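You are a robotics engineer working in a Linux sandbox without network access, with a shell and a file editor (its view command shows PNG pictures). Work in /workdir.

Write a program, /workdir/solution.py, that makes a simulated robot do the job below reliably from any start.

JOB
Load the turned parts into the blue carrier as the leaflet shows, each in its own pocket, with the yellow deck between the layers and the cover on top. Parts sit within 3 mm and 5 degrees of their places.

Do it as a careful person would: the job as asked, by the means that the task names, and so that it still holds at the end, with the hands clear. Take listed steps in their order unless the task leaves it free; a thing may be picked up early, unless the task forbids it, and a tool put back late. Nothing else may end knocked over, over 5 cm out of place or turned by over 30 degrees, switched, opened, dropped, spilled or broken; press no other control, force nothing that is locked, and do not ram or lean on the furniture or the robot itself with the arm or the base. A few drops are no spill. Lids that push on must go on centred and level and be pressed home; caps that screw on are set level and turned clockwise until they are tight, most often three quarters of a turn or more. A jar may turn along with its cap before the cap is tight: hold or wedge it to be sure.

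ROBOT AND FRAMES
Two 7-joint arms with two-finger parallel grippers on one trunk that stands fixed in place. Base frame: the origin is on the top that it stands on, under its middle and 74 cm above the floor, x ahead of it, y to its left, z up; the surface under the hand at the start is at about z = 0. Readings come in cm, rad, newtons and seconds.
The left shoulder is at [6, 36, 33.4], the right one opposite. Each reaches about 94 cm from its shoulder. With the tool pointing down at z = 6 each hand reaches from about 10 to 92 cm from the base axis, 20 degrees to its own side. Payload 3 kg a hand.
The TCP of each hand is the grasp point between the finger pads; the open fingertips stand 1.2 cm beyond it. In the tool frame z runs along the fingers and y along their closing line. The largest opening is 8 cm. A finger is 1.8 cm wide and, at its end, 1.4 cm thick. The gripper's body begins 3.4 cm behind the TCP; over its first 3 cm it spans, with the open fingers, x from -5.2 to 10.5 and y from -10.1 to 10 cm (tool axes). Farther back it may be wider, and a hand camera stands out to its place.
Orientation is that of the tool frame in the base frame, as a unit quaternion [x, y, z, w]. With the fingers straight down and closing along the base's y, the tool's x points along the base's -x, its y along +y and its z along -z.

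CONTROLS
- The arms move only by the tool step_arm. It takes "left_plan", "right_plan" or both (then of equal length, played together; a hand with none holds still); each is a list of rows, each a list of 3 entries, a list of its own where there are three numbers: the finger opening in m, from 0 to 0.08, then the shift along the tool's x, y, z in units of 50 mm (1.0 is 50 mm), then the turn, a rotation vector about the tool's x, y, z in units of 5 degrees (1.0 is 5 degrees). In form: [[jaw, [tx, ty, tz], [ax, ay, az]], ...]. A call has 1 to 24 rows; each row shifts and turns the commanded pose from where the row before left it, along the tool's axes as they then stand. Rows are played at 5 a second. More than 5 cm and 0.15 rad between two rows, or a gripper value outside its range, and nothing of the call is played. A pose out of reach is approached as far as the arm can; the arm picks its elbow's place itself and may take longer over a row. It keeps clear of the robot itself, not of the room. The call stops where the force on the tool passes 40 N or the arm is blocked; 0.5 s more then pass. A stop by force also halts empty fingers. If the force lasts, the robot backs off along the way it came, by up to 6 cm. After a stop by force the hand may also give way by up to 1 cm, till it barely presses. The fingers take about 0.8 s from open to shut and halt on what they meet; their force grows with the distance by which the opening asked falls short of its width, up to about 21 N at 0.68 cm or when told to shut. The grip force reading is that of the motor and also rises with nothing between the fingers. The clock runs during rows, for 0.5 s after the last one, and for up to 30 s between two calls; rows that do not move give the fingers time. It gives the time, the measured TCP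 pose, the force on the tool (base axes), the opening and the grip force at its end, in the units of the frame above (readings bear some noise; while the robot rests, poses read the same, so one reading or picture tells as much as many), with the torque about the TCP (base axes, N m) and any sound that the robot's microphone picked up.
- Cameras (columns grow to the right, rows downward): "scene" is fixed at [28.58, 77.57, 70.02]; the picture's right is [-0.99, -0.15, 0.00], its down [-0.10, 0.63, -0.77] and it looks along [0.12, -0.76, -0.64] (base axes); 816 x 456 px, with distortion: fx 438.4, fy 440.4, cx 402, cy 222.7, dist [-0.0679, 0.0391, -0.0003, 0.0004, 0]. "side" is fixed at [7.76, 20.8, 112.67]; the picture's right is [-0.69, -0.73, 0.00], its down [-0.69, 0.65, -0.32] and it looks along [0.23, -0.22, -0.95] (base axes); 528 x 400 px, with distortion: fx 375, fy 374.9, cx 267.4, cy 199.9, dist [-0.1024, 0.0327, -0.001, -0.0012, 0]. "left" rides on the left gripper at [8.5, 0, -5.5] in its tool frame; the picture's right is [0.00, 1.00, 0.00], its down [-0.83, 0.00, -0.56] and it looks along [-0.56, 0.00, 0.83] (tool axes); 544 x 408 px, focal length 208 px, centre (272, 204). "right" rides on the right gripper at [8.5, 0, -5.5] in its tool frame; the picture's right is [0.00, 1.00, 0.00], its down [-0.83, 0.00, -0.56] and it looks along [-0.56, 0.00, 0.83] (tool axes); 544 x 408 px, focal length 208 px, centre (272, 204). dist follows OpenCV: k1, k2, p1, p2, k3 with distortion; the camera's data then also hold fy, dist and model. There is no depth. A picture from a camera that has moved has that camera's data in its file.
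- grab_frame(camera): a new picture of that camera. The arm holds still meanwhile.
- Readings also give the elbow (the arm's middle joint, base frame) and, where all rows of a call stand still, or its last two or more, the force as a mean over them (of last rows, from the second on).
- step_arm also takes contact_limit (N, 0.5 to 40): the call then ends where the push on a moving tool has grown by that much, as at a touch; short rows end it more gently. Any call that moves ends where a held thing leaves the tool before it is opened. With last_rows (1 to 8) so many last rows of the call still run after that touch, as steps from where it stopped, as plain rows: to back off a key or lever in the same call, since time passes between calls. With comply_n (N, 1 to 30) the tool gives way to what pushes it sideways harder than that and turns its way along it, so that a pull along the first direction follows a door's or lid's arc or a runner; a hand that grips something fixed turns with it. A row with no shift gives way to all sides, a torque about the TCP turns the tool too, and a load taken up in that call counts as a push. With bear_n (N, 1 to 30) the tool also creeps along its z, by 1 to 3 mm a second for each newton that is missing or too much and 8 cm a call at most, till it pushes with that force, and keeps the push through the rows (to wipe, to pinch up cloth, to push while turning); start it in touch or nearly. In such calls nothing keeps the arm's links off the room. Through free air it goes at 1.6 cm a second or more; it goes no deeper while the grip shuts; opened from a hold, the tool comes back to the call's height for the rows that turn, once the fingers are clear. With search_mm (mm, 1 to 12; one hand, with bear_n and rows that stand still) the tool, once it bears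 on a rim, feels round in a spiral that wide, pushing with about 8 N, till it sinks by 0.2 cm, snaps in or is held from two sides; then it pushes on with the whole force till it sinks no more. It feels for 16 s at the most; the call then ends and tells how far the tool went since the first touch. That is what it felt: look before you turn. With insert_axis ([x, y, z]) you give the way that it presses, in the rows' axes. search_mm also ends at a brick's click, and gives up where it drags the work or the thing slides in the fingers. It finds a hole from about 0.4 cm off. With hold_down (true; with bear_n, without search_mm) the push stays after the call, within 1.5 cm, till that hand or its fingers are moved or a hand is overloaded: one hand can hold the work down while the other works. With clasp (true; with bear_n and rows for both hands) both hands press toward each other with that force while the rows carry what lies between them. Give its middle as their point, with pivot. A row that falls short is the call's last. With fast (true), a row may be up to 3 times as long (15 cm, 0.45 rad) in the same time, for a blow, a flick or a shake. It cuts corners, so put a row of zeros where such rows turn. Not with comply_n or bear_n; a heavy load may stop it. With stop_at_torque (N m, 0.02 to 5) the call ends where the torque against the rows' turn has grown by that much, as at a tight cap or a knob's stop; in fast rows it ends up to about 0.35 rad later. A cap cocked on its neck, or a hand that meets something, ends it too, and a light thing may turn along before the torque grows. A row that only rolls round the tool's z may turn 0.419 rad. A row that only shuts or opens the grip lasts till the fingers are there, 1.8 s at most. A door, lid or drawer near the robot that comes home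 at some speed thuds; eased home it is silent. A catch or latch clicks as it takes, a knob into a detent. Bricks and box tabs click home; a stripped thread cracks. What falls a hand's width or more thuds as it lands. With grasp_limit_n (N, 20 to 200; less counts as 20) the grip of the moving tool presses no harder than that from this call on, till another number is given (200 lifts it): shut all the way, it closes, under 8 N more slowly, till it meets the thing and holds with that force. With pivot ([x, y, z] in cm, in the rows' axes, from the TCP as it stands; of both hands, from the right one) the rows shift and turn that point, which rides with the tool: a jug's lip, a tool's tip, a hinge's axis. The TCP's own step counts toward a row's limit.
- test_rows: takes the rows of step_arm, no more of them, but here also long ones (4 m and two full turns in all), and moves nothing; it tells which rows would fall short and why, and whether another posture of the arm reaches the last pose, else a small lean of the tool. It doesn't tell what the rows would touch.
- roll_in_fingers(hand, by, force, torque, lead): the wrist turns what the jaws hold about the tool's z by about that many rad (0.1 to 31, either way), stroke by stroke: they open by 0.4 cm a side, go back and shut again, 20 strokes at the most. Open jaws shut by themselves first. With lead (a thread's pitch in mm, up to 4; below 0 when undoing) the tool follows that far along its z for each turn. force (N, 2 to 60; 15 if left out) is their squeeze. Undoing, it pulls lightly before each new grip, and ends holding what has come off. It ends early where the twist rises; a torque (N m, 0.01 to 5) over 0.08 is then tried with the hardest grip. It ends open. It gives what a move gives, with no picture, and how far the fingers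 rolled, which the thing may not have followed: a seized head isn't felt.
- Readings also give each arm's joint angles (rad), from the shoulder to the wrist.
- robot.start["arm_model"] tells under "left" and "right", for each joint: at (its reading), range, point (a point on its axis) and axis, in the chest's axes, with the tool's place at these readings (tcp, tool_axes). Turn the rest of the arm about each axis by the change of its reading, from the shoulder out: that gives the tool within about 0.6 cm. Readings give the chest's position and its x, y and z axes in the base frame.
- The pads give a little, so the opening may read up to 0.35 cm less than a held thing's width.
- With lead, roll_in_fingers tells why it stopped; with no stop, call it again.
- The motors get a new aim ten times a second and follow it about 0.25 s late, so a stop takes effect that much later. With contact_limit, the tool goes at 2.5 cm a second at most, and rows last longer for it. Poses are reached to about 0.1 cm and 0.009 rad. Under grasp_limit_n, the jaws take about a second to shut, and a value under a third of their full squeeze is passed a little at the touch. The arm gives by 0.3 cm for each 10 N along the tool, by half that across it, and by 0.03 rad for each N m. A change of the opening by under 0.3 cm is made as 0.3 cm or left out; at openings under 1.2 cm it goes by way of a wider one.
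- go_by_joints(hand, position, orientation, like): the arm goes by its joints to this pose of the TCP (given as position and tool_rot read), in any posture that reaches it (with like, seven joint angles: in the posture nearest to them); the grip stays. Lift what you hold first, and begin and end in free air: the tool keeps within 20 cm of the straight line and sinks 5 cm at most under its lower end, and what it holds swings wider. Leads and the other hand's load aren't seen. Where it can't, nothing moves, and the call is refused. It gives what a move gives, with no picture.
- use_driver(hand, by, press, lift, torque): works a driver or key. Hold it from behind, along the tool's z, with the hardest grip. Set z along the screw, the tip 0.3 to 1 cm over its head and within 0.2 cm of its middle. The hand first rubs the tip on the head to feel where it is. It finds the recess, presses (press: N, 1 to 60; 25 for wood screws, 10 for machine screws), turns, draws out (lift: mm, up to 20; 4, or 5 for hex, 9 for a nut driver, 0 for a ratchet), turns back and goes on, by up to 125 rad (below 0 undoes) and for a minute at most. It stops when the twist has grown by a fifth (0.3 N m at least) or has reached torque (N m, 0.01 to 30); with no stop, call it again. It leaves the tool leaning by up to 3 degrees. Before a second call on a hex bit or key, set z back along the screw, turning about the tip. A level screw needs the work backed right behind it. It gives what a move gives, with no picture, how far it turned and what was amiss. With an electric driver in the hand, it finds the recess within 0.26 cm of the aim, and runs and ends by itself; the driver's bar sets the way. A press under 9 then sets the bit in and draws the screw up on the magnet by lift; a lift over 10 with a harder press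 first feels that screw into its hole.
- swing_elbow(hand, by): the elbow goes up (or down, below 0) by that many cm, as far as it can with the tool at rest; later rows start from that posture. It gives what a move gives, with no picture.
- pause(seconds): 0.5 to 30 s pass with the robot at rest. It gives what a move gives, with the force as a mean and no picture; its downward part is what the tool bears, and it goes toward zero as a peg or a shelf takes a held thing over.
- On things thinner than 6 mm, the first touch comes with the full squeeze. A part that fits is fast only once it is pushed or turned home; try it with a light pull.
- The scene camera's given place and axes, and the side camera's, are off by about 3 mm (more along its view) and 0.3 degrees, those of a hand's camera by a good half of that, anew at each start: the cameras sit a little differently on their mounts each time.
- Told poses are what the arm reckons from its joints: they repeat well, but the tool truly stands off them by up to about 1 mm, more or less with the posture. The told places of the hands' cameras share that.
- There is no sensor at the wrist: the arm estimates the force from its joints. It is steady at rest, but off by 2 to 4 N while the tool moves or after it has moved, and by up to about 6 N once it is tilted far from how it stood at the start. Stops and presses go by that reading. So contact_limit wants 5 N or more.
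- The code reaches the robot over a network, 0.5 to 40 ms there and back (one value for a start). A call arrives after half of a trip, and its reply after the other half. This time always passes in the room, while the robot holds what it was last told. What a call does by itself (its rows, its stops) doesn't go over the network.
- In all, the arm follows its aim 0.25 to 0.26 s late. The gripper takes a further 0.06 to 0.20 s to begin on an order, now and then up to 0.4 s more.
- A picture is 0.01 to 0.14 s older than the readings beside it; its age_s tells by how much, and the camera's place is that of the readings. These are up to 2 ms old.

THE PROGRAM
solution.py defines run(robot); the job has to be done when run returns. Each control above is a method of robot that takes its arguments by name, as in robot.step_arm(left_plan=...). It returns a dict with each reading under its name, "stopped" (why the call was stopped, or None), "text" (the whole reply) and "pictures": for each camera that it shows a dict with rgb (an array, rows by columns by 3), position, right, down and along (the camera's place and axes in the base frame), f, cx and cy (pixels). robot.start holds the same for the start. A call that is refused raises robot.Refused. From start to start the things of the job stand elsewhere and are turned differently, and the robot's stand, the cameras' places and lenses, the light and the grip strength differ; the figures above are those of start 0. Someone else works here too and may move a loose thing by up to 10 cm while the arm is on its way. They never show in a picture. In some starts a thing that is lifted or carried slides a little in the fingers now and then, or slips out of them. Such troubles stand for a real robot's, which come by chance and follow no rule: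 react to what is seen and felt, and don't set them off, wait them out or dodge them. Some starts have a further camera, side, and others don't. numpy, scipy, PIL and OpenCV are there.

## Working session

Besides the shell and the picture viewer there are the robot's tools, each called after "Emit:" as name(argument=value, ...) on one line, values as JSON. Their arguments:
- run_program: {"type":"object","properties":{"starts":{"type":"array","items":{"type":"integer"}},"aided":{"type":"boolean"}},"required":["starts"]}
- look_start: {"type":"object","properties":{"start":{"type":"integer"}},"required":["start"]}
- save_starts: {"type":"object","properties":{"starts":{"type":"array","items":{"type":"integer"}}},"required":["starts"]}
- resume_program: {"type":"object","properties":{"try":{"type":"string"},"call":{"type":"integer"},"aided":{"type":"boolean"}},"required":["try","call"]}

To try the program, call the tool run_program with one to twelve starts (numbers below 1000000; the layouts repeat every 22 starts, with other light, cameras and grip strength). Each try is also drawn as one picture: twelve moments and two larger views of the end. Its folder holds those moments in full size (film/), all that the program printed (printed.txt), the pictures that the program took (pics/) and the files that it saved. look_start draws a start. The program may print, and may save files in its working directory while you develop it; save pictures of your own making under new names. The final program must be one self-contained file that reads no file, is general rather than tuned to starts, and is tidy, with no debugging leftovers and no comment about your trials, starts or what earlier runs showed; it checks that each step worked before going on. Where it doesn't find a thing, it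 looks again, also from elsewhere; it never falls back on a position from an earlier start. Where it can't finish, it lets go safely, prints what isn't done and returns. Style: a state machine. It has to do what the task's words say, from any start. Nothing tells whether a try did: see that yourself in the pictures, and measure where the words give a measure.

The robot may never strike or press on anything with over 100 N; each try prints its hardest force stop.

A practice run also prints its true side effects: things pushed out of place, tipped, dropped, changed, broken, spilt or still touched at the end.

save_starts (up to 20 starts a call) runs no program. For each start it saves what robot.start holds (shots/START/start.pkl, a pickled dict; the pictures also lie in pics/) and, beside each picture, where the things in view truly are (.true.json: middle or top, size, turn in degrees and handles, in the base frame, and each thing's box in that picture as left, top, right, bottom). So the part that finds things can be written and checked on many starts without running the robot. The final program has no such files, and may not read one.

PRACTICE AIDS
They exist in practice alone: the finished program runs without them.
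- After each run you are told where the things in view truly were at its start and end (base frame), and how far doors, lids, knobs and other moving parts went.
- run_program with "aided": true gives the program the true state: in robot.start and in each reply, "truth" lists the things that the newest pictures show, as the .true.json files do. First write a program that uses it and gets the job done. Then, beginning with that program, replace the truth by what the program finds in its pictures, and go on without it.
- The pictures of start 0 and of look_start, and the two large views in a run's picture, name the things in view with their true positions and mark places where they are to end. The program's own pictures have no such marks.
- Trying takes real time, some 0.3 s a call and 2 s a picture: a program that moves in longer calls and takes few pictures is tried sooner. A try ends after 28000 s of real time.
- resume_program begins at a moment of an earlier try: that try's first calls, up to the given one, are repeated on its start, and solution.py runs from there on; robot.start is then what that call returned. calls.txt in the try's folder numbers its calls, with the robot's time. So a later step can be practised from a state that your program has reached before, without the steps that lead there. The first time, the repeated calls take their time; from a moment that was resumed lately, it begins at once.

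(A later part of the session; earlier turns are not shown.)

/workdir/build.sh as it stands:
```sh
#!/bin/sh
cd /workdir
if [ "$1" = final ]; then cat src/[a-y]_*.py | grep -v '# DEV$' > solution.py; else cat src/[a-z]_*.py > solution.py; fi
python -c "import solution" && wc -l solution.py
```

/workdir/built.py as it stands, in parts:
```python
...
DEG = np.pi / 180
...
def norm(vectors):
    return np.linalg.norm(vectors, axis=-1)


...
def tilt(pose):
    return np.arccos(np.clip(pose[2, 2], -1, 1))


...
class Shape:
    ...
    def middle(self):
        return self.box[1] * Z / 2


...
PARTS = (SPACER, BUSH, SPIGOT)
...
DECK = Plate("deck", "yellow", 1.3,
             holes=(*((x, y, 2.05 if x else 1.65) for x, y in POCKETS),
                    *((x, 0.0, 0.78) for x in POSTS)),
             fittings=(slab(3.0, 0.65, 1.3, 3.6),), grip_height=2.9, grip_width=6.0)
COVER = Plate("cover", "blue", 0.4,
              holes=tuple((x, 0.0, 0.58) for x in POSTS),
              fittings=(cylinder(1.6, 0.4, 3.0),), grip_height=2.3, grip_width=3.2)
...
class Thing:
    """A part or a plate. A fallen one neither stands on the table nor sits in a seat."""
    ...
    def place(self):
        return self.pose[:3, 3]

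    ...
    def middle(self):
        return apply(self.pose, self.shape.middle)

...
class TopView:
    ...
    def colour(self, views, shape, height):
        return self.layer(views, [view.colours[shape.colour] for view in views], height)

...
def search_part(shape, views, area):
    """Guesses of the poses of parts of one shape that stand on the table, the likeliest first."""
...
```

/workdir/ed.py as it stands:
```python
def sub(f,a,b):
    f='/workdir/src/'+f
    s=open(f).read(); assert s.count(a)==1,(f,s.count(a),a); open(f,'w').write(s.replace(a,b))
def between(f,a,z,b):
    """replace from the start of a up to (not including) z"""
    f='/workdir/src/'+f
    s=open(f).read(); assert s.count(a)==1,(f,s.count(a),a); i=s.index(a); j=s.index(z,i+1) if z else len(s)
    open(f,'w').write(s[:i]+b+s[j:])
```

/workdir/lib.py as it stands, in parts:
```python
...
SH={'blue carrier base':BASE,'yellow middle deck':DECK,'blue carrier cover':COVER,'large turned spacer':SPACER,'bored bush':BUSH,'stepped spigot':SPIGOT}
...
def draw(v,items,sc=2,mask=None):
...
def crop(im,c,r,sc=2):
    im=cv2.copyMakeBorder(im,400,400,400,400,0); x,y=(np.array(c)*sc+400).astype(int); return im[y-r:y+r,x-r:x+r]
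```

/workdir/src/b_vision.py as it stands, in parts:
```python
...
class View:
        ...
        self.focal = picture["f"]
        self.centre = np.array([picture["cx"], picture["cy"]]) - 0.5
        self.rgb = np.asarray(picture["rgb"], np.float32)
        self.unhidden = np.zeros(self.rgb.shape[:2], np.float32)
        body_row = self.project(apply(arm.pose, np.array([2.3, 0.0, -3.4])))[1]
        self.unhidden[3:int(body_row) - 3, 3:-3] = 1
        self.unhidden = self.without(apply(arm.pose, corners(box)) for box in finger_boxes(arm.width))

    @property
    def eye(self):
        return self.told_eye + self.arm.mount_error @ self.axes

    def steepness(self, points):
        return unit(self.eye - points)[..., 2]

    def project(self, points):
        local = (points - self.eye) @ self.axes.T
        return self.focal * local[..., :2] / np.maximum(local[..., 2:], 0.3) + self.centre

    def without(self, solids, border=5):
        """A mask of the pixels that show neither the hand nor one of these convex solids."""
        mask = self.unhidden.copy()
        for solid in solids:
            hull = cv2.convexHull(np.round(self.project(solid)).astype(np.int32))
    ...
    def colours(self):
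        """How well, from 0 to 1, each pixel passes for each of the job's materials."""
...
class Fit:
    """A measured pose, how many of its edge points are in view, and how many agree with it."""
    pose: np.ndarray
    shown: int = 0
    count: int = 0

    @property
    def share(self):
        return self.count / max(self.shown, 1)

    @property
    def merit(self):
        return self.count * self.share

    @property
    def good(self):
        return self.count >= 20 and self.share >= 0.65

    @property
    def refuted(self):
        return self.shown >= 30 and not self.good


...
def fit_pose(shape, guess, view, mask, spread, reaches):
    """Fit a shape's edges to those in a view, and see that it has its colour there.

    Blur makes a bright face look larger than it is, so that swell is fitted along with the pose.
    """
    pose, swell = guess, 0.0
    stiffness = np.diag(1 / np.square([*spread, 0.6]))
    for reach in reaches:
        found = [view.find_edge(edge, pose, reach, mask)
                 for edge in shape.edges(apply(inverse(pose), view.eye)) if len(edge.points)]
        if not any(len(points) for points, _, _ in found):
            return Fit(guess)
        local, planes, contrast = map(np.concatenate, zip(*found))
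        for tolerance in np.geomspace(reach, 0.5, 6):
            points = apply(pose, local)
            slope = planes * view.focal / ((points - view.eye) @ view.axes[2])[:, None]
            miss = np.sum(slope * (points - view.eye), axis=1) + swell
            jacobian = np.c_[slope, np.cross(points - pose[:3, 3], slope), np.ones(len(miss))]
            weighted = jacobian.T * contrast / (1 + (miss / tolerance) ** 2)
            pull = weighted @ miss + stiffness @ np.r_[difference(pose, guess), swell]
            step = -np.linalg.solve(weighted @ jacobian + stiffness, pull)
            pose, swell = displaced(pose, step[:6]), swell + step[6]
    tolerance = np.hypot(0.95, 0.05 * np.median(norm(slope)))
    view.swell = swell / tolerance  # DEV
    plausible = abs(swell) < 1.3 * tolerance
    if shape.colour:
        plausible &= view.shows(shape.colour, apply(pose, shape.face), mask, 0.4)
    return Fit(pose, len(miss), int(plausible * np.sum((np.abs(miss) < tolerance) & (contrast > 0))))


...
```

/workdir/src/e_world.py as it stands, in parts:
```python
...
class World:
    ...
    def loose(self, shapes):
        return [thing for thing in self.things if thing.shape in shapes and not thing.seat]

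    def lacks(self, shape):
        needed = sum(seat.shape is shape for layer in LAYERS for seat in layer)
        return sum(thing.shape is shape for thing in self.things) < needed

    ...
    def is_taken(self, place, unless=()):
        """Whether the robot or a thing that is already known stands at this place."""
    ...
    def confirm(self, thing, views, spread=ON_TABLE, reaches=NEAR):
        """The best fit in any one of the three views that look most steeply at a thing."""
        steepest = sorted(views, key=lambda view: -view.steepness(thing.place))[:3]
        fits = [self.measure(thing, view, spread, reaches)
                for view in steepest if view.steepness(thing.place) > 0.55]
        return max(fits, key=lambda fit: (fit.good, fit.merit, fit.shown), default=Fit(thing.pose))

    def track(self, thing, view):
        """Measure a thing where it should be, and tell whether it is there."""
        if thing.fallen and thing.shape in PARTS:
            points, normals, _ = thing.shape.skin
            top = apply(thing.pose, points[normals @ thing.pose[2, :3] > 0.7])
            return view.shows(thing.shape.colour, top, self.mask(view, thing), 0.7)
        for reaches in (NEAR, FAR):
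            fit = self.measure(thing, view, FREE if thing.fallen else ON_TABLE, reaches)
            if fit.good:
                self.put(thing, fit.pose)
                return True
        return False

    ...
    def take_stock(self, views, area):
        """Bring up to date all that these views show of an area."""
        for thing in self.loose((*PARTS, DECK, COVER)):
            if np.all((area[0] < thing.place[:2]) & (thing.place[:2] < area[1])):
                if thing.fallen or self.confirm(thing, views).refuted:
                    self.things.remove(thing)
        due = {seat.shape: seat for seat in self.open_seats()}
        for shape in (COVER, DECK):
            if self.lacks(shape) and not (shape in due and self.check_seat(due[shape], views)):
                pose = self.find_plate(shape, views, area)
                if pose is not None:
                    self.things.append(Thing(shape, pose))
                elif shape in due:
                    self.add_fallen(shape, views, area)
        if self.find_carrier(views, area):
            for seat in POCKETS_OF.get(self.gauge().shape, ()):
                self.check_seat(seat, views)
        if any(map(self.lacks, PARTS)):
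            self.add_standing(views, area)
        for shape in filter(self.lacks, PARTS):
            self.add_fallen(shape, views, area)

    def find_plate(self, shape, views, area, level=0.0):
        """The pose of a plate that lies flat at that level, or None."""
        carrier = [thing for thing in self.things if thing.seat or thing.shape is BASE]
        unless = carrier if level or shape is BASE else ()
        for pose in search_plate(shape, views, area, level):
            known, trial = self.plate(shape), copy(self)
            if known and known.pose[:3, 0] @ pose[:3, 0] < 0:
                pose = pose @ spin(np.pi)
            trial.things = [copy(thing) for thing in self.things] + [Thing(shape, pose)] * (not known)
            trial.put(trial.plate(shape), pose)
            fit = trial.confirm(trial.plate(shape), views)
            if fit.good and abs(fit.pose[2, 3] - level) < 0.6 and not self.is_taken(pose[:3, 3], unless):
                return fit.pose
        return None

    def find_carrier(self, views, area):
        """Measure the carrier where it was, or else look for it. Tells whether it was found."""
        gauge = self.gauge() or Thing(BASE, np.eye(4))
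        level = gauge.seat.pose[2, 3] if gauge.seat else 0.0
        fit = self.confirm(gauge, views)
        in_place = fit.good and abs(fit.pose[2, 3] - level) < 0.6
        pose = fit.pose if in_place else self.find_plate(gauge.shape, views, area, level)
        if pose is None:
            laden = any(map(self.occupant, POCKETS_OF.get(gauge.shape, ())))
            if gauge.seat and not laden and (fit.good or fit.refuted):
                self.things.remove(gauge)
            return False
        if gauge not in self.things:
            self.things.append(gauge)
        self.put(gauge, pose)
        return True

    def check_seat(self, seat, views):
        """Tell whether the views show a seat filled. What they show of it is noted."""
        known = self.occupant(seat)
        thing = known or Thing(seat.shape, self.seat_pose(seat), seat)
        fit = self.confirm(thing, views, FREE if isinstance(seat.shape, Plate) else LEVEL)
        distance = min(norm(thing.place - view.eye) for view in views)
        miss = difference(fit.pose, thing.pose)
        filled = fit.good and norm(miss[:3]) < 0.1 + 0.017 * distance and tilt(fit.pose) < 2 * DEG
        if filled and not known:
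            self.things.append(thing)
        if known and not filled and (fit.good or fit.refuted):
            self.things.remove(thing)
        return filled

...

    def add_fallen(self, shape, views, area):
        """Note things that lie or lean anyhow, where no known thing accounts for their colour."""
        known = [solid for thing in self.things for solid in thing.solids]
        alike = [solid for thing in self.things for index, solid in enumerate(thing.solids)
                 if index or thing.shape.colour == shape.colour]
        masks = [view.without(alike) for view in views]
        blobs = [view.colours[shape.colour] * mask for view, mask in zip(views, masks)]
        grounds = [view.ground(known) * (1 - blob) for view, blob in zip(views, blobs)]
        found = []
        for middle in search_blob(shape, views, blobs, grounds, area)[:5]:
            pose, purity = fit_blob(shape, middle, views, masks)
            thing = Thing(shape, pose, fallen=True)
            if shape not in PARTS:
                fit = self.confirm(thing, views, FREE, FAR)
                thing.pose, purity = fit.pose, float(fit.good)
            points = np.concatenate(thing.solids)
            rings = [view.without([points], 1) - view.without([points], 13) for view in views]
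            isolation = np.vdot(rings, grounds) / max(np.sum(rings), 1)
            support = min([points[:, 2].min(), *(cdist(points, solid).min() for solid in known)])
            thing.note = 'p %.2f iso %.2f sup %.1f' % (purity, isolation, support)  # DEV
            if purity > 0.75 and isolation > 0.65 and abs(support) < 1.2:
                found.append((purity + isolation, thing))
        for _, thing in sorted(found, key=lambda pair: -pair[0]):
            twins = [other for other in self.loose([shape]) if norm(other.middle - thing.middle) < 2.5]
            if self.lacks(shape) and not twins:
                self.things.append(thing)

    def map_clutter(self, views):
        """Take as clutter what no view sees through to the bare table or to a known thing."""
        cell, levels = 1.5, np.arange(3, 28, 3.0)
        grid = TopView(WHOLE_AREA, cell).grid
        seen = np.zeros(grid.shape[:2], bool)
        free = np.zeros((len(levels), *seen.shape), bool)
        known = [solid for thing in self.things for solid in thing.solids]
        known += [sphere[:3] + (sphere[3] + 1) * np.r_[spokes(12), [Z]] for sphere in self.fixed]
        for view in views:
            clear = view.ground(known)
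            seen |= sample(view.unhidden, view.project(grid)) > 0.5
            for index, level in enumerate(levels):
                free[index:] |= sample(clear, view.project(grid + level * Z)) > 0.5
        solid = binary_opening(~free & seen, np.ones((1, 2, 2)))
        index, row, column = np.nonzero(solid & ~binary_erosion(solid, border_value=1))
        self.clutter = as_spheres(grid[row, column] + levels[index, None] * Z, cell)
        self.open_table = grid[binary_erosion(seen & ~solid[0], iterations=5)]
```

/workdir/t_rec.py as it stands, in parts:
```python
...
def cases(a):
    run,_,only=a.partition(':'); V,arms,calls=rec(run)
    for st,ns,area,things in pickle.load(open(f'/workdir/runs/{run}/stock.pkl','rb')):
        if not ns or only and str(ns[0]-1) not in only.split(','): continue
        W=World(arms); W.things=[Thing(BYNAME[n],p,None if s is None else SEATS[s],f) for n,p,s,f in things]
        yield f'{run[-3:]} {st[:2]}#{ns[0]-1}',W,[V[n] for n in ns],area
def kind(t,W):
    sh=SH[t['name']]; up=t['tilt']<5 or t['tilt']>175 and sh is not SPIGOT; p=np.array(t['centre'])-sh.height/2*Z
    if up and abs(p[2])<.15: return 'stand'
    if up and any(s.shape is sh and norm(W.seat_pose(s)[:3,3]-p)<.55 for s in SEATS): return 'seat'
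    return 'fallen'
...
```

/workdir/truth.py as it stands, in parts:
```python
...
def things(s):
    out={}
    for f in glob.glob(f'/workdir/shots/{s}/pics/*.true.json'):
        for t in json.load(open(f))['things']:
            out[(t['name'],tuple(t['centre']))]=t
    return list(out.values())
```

```bash
cd /workdir && export OMP_NUM_THREADS=1 OPENBLAS_NUM_THREADS=1; python - <<'E'
from ed import *
sub('b_vision.py','''    view.swell = swell / tolerance  # DEV
    plausible = abs(swell) < 1.3 * tolerance''','''    plausible = -1.3 < swell / tolerance < 1.7''')
between('b_vision.py','''    """A measured pose, how many''','''    @property
    def share''','''    """A measured pose, how many of its edge points are in view, and how many agree with it."""
    pose: np.ndarray
    shown: int = 0
    count: int = 0
    second: "Fit" = None    # the same, from another side

''')
sub('b_vision.py','''    @property
    def refuted(self):
        return self.shown >= 30 and not self.good
''','''    @property
    def sure(self):
        return self.good and (self.share + (self.second or self).share) / 2 >= 0.78

    @property
    def telling(self):
        return self.good or self.shown >= 30
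''')
between('e_world.py','''        return max(fits, key=lambda fit: (fit.good''','''    def track''','''        fits.sort(key=lambda fit: (fit.good, fit.telling, fit.merit), reverse=True)
        best = fits[0] if fits else Fit(thing.pose)
        best.second = next((fit for fit in fits[1:] if fit.telling), None)
        return best

''')
between('e_world.py','''        for thing in self.loose((*PARTS, DECK, COVER)):''','''        due = {''','''        for thing in self.loose((*PARTS, DECK, COVER)):
            if np.all((area[0] < thing.place[:2]) & (thing.place[:2] < area[1])):
                fit = self.confirm(thing, views)
                if thing.fallen or (fit.telling and not fit.sure):
                    self.things.remove(thing)
''')
between('e_world.py','''        if any(map(self.lacks, PARTS)):''','''    def find_plate''','''        if any(map(self.lacks, PARTS)):
            sure, unsure = self.find_standing(views, area)
            self.add(sure)
            for shape in filter(self.lacks, PARTS):
                self.add(self.find_fallen(shape, views, area))
            self.add(unsure)

    def add(self, things):
        """Note as many of these things as are lacking, but no two in one place."""
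        for thing in things:
            if self.lacks(thing.shape) and all(norm(other.middle - thing.middle) > 2.5
                                               for other in self.things if other.shape in PARTS):
                self.things.append(thing)

''')
sub('e_world.py','self.add_fallen(shape, views, area)\n        if self.find_c','self.add(self.find_fallen(shape, views, area))\n        if self.find_c')
sub('e_world.py','not laden and (fit.good or fit.refuted):','not laden and fit.telling:')
between('e_world.py','''        distance = min(norm(thing.place - view.eye)''','''    def add_fallen''','''        miss = norm(fit.pose[:3, 3] - thing.place)
        if known:
            distance = min(norm(thing.place - view.eye) for view in views)
            filled = fit.good and miss < 0.1 + 0.017 * distance
        else:
            filled = fit.sure and miss < 0.4
        filled &= tilt(fit.pose) < 2 * DEG
        if filled and not known:
            self.things.append(thing)
        if known and fit.telling and not filled:
            self.things.remove(thing)
        return filled

    def find_standing(self, views, area):
        """Unknown parts that stand on the table, each as the shape that fits best: sure, and unsure."""
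        fits = [(self.confirm(Thing(shape, pose), views), shape) for shape in PARTS
                for pose in search_part(shape, views, area) if not self.is_taken(pose[:3, 3])]
        sure, unsure = [], []
        for fit, shape in sorted(fits, key=lambda pair: -pair[0].merit):
            part = Thing(shape, fit.pose)
            if fit.good and all(norm(part.place - better.place) > 3 for better in sure + unsure):
                (sure if fit.sure else unsure).append(part)
        return sure, unsure

''')
sub('e_world.py','''    def add_fallen(self, shape, views, area):
        """Note things that lie or lean anyhow, where no known thing accounts for their colour."""''','''    def find_fallen(self, shape, views, area):
        """Things that lie or lean anyhow, where no known thing accounts for their colour."""''')
between('e_world.py','''        for _, thing in sorted(found''','''    def map_clutter''','''        return [thing for _, thing in sorted(found, key=lambda pair: -pair[0])]

''')
E
grep -n refuted src/*.py; ./build.sh; time python t_rec.py '016_*' | cut -c1-200 | awk '{k=$1 $4 $5; if (c[k]++<3) print}'
```

```text
src/g_job.py:279:        return self.missed() if fit.refuted and fit.share < 0.3 else State.INSERT
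1835 solution.py
132 se#22 15 ok spacer t61/105 d0.3 p 0.99 iso 0.95 sup 0.2
132 ch#108 14 !spigot[27.5, -9.9, 8.5]t0 seat->none
133 se#31 15 ok spacer t32/75 d1.1 p 0.89 iso 0.89 sup 0.2
133 se#40 15 ok spacer t61/107 d0.1 p 0.99 iso 0.94 sup 0.3; ok spacer t32/15 d0.7 p 0.93 iso 0.89 sup 0.2
133 se#45 15 ok spacer t61/72 d0.8 p 0.95 iso 0.90 sup 0.1
133 se#108 14 !spigot[36.1, 10.2, 8.5]t81 fallen->none
133 se#118 15 !spigot[36.1, 10.1, 8.5]t81 fallen->seat
133 ch#138 14 !spigot[36.1, 10.1, 8.5]t81 fallen->none
133 su#141 14 !spigot[36.1, 10.1, 8.5]t81 fallen->none
135 se#16 15 ok spacer t0/2 d0.2 p 1.00 iso 0.97 sup 0.0
135 se#30 15 ok spacer t0/102 d0.6 p 0.90 iso 0.89 sup 0.4
135 se#36 15 ok spacer t90/95 d0.3 p 0.98 iso 0.99 sup -0.0
136 se#59 15 ok bush t90/85 d0.2 p 1.00 iso 0.97 sup 0.0
136 se#78 15 ok bush t90/97 d0.3 p 1.00 iso 0.96 sup 0.1
136 se#82 15 ok bush t90/96 d0.2 p 1.00 iso 0.97 sup 0.1
137 se#39 15 ok spacer t61/103 d0.4 p 0.97 iso 0.98 sup 0.2
137 se#43 15 ok spacer t61/100 d0.5 p 0.95 iso 0.93 sup 0.0
137 su#54 15 ok spacer t61/53 d0.2 p 0.95 iso 0.98 sup 0.3
138 se#14 14 !spacer[32.1, 13.2, 4.8]t0 fallen->none
138 se#20 15 ok spacer t90/88 d0.3 p 0.99 iso 0.97 sup -0.1
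138 se#73 15 ok spacer t180/0 d0.2 p 1.00 iso 0.94 sup 0.3
139 se#28 15 ok spacer t90/99 d0.3 p 0.94 iso 0.99 sup -0.2
139 se#46 15 ok spacer t90/85 d0.1 p 0.93 iso 0.98 sup -0.2
142 se#75 14 !bush[27.5, -2.8, 9.1]t26 fallen->none
142 ch#91 14 !bush[27.5, -2.8, 9.1]t26 fallen->none
142 su#94 14 !bush[27.5, -2.8, 9.1]t26 fallen->none
144 se#11 15 ok spacer t0/2 d0.1 p 1.00 iso 0.99 sup 0.2
144 se#79 14 !bush[27.4, 2.7, 9.1]t28 fallen->none
144 ch#100 15 !bush[27.4, 2.8, 9.1]t28 fallen->seat
146 se#44 14 !spacer[8.4, 8.2, 2.4]t90 fallen->none
146 su#46 15 ok spacer t90/81 d0.5 p 0.99 iso 0.97 sup 0.1
146 se#54 15 ok spacer t90/90 d0.2 p 1.00 iso 1.00 sup 0.2
146 se#63 15 !spacer[8.4, 8.2, 2.4]t90 fallen->stand; ok spacer t0/2 d0.1 p 1.00 iso 0.96 sup 0.2
146 se#74 15 ok spacer t90/92 d1.5 p 0.94 iso 0.94 sup 0.5
147 se#56 15 !spigot[19.6, 2.6, 1.8]t180 fallen->stand
147 se#68 15 !spigot[19.6, 2.6, 1.8]t180 fallen->stand
147 se#87 15 !spigot[19.5, 2.4, 1.8]t180 fallen->stand
147 se#101 15 !spigot[19.6, 2.5, 1.8]t180 fallen->stand
147 se#115 15 !spigot[19.6, 2.5, 1.8]t180 fallen->stand
147 se#122 15 !spigot[19.6, 2.5, 1.8]t180 fallen->stand
150 se#16 15 !spacer[46.2, 19.5, 2.9]t170 fallen->stand
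150 se#62 15 ok bush t90/90 d0.1 p 0.99 iso 0.98 sup 0.1
150 se#66 15 ok bush t90/90 d0.1 p 0.97 iso 0.99 sup 0.1
150 se#75 14 !bush[34.9, 11.1, 9.5]t0 fallen->none
150 su#78 14 !bush[34.9, 11.1, 9.5]t0 fallen->none
150 se#92 14 !bush[34.8, 11.0, 9.5]t0 fallen->none
150 su#95 14 !bush[34.8, 11.0, 9.5]t0 fallen->none
150 se#105 14 !bush[34.8, 11.0, 9.5]t0 fallen->none
real	2m29.123s
user	4m34.985s
sys	0m4.021s
```

```bash
cd /workdir && export OMP_NUM_THREADS=1 OPENBLAS_NUM_THREADS=1; python - <<'E'
from ed import *
sub('g_job.py','fit.refuted and fit.share < 0.3','fit.telling and fit.share < 0.3')
sub('e_world.py',"""  # DEV
            if purity""","""  # DEV
            self.tried = getattr(self, 'tried', []) + [(middle, thing)]  # DEV
            if purity""")
E
cat > t_dbg.py <<'E'
from t_rec import *
ims=[]
for a in sys.argv[1:]:
    for tag,W,vs,area in cases(a):
        W.take_stock(vs,area); T=[t for v in vs for t in v.truth if SH.get(t['name']) in PARTS and kind(t,W)=='fallen']
        print(tag,[(t['centre'],t['tilt']) for t in T[:1]],*['%s->%s t%.0f %s'%(m.round(0),t.middle.round(1),tilt(t.pose)/DEG,t.note) for m,t in getattr(W,'tried',[]) if not T or norm(m-T[0]['centre'])<5],sep=' | ')
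        if T:
            alike=[solid for thing in W.things if not thing.fallen for index, solid in enumerate(thing.solids) if index or thing.shape.colour=='grey']
            for v in vs[:3]:
                im=draw(v,[],2,v.without(alike)); im[...,2]=np.maximum(im[...,2],cv2.resize(v.colours['grey'],None,fx=2,fy=2)*255); im=crop(im,np.clip(v.project(np.array(T[0]['centre'])),0,400),80,2); ims.append(im)
while len(ims)%6: ims.append(ims[0]*0)
cv2.imwrite('tmp/a.png',np.vstack([np.hstack(ims[i:i+6]) for i in range(0,len(ims),6)]))
E
python t_dbg.py 016_start133:108,138 016_start138:14 016_start142:75,91 016_start144:79 016_start150:75,92
```

```text
133 se#108 | [([36.1, 10.2, 8.5], 81)]
133 ch#138 | [([36.1, 10.1, 8.5], 81)]
138 se#14 | [([32.1, 13.2, 4.8], 0)] | [32. 13.  8.]->[31.4 13.2  6. ] t99 p 0.74 iso 0.98 sup 1.1
142 se#75 | [([27.5, -2.8, 9.1], 26)]
142 ch#91 | [([27.5, -2.8, 9.1], 26)]
144 se#79 | [([27.4, 2.7, 9.1], 28)]
150 se#75 | [([34.9, 11.1, 9.5], 0)]
150 se#92 | [([34.8, 11.0, 9.5], 0)]
```

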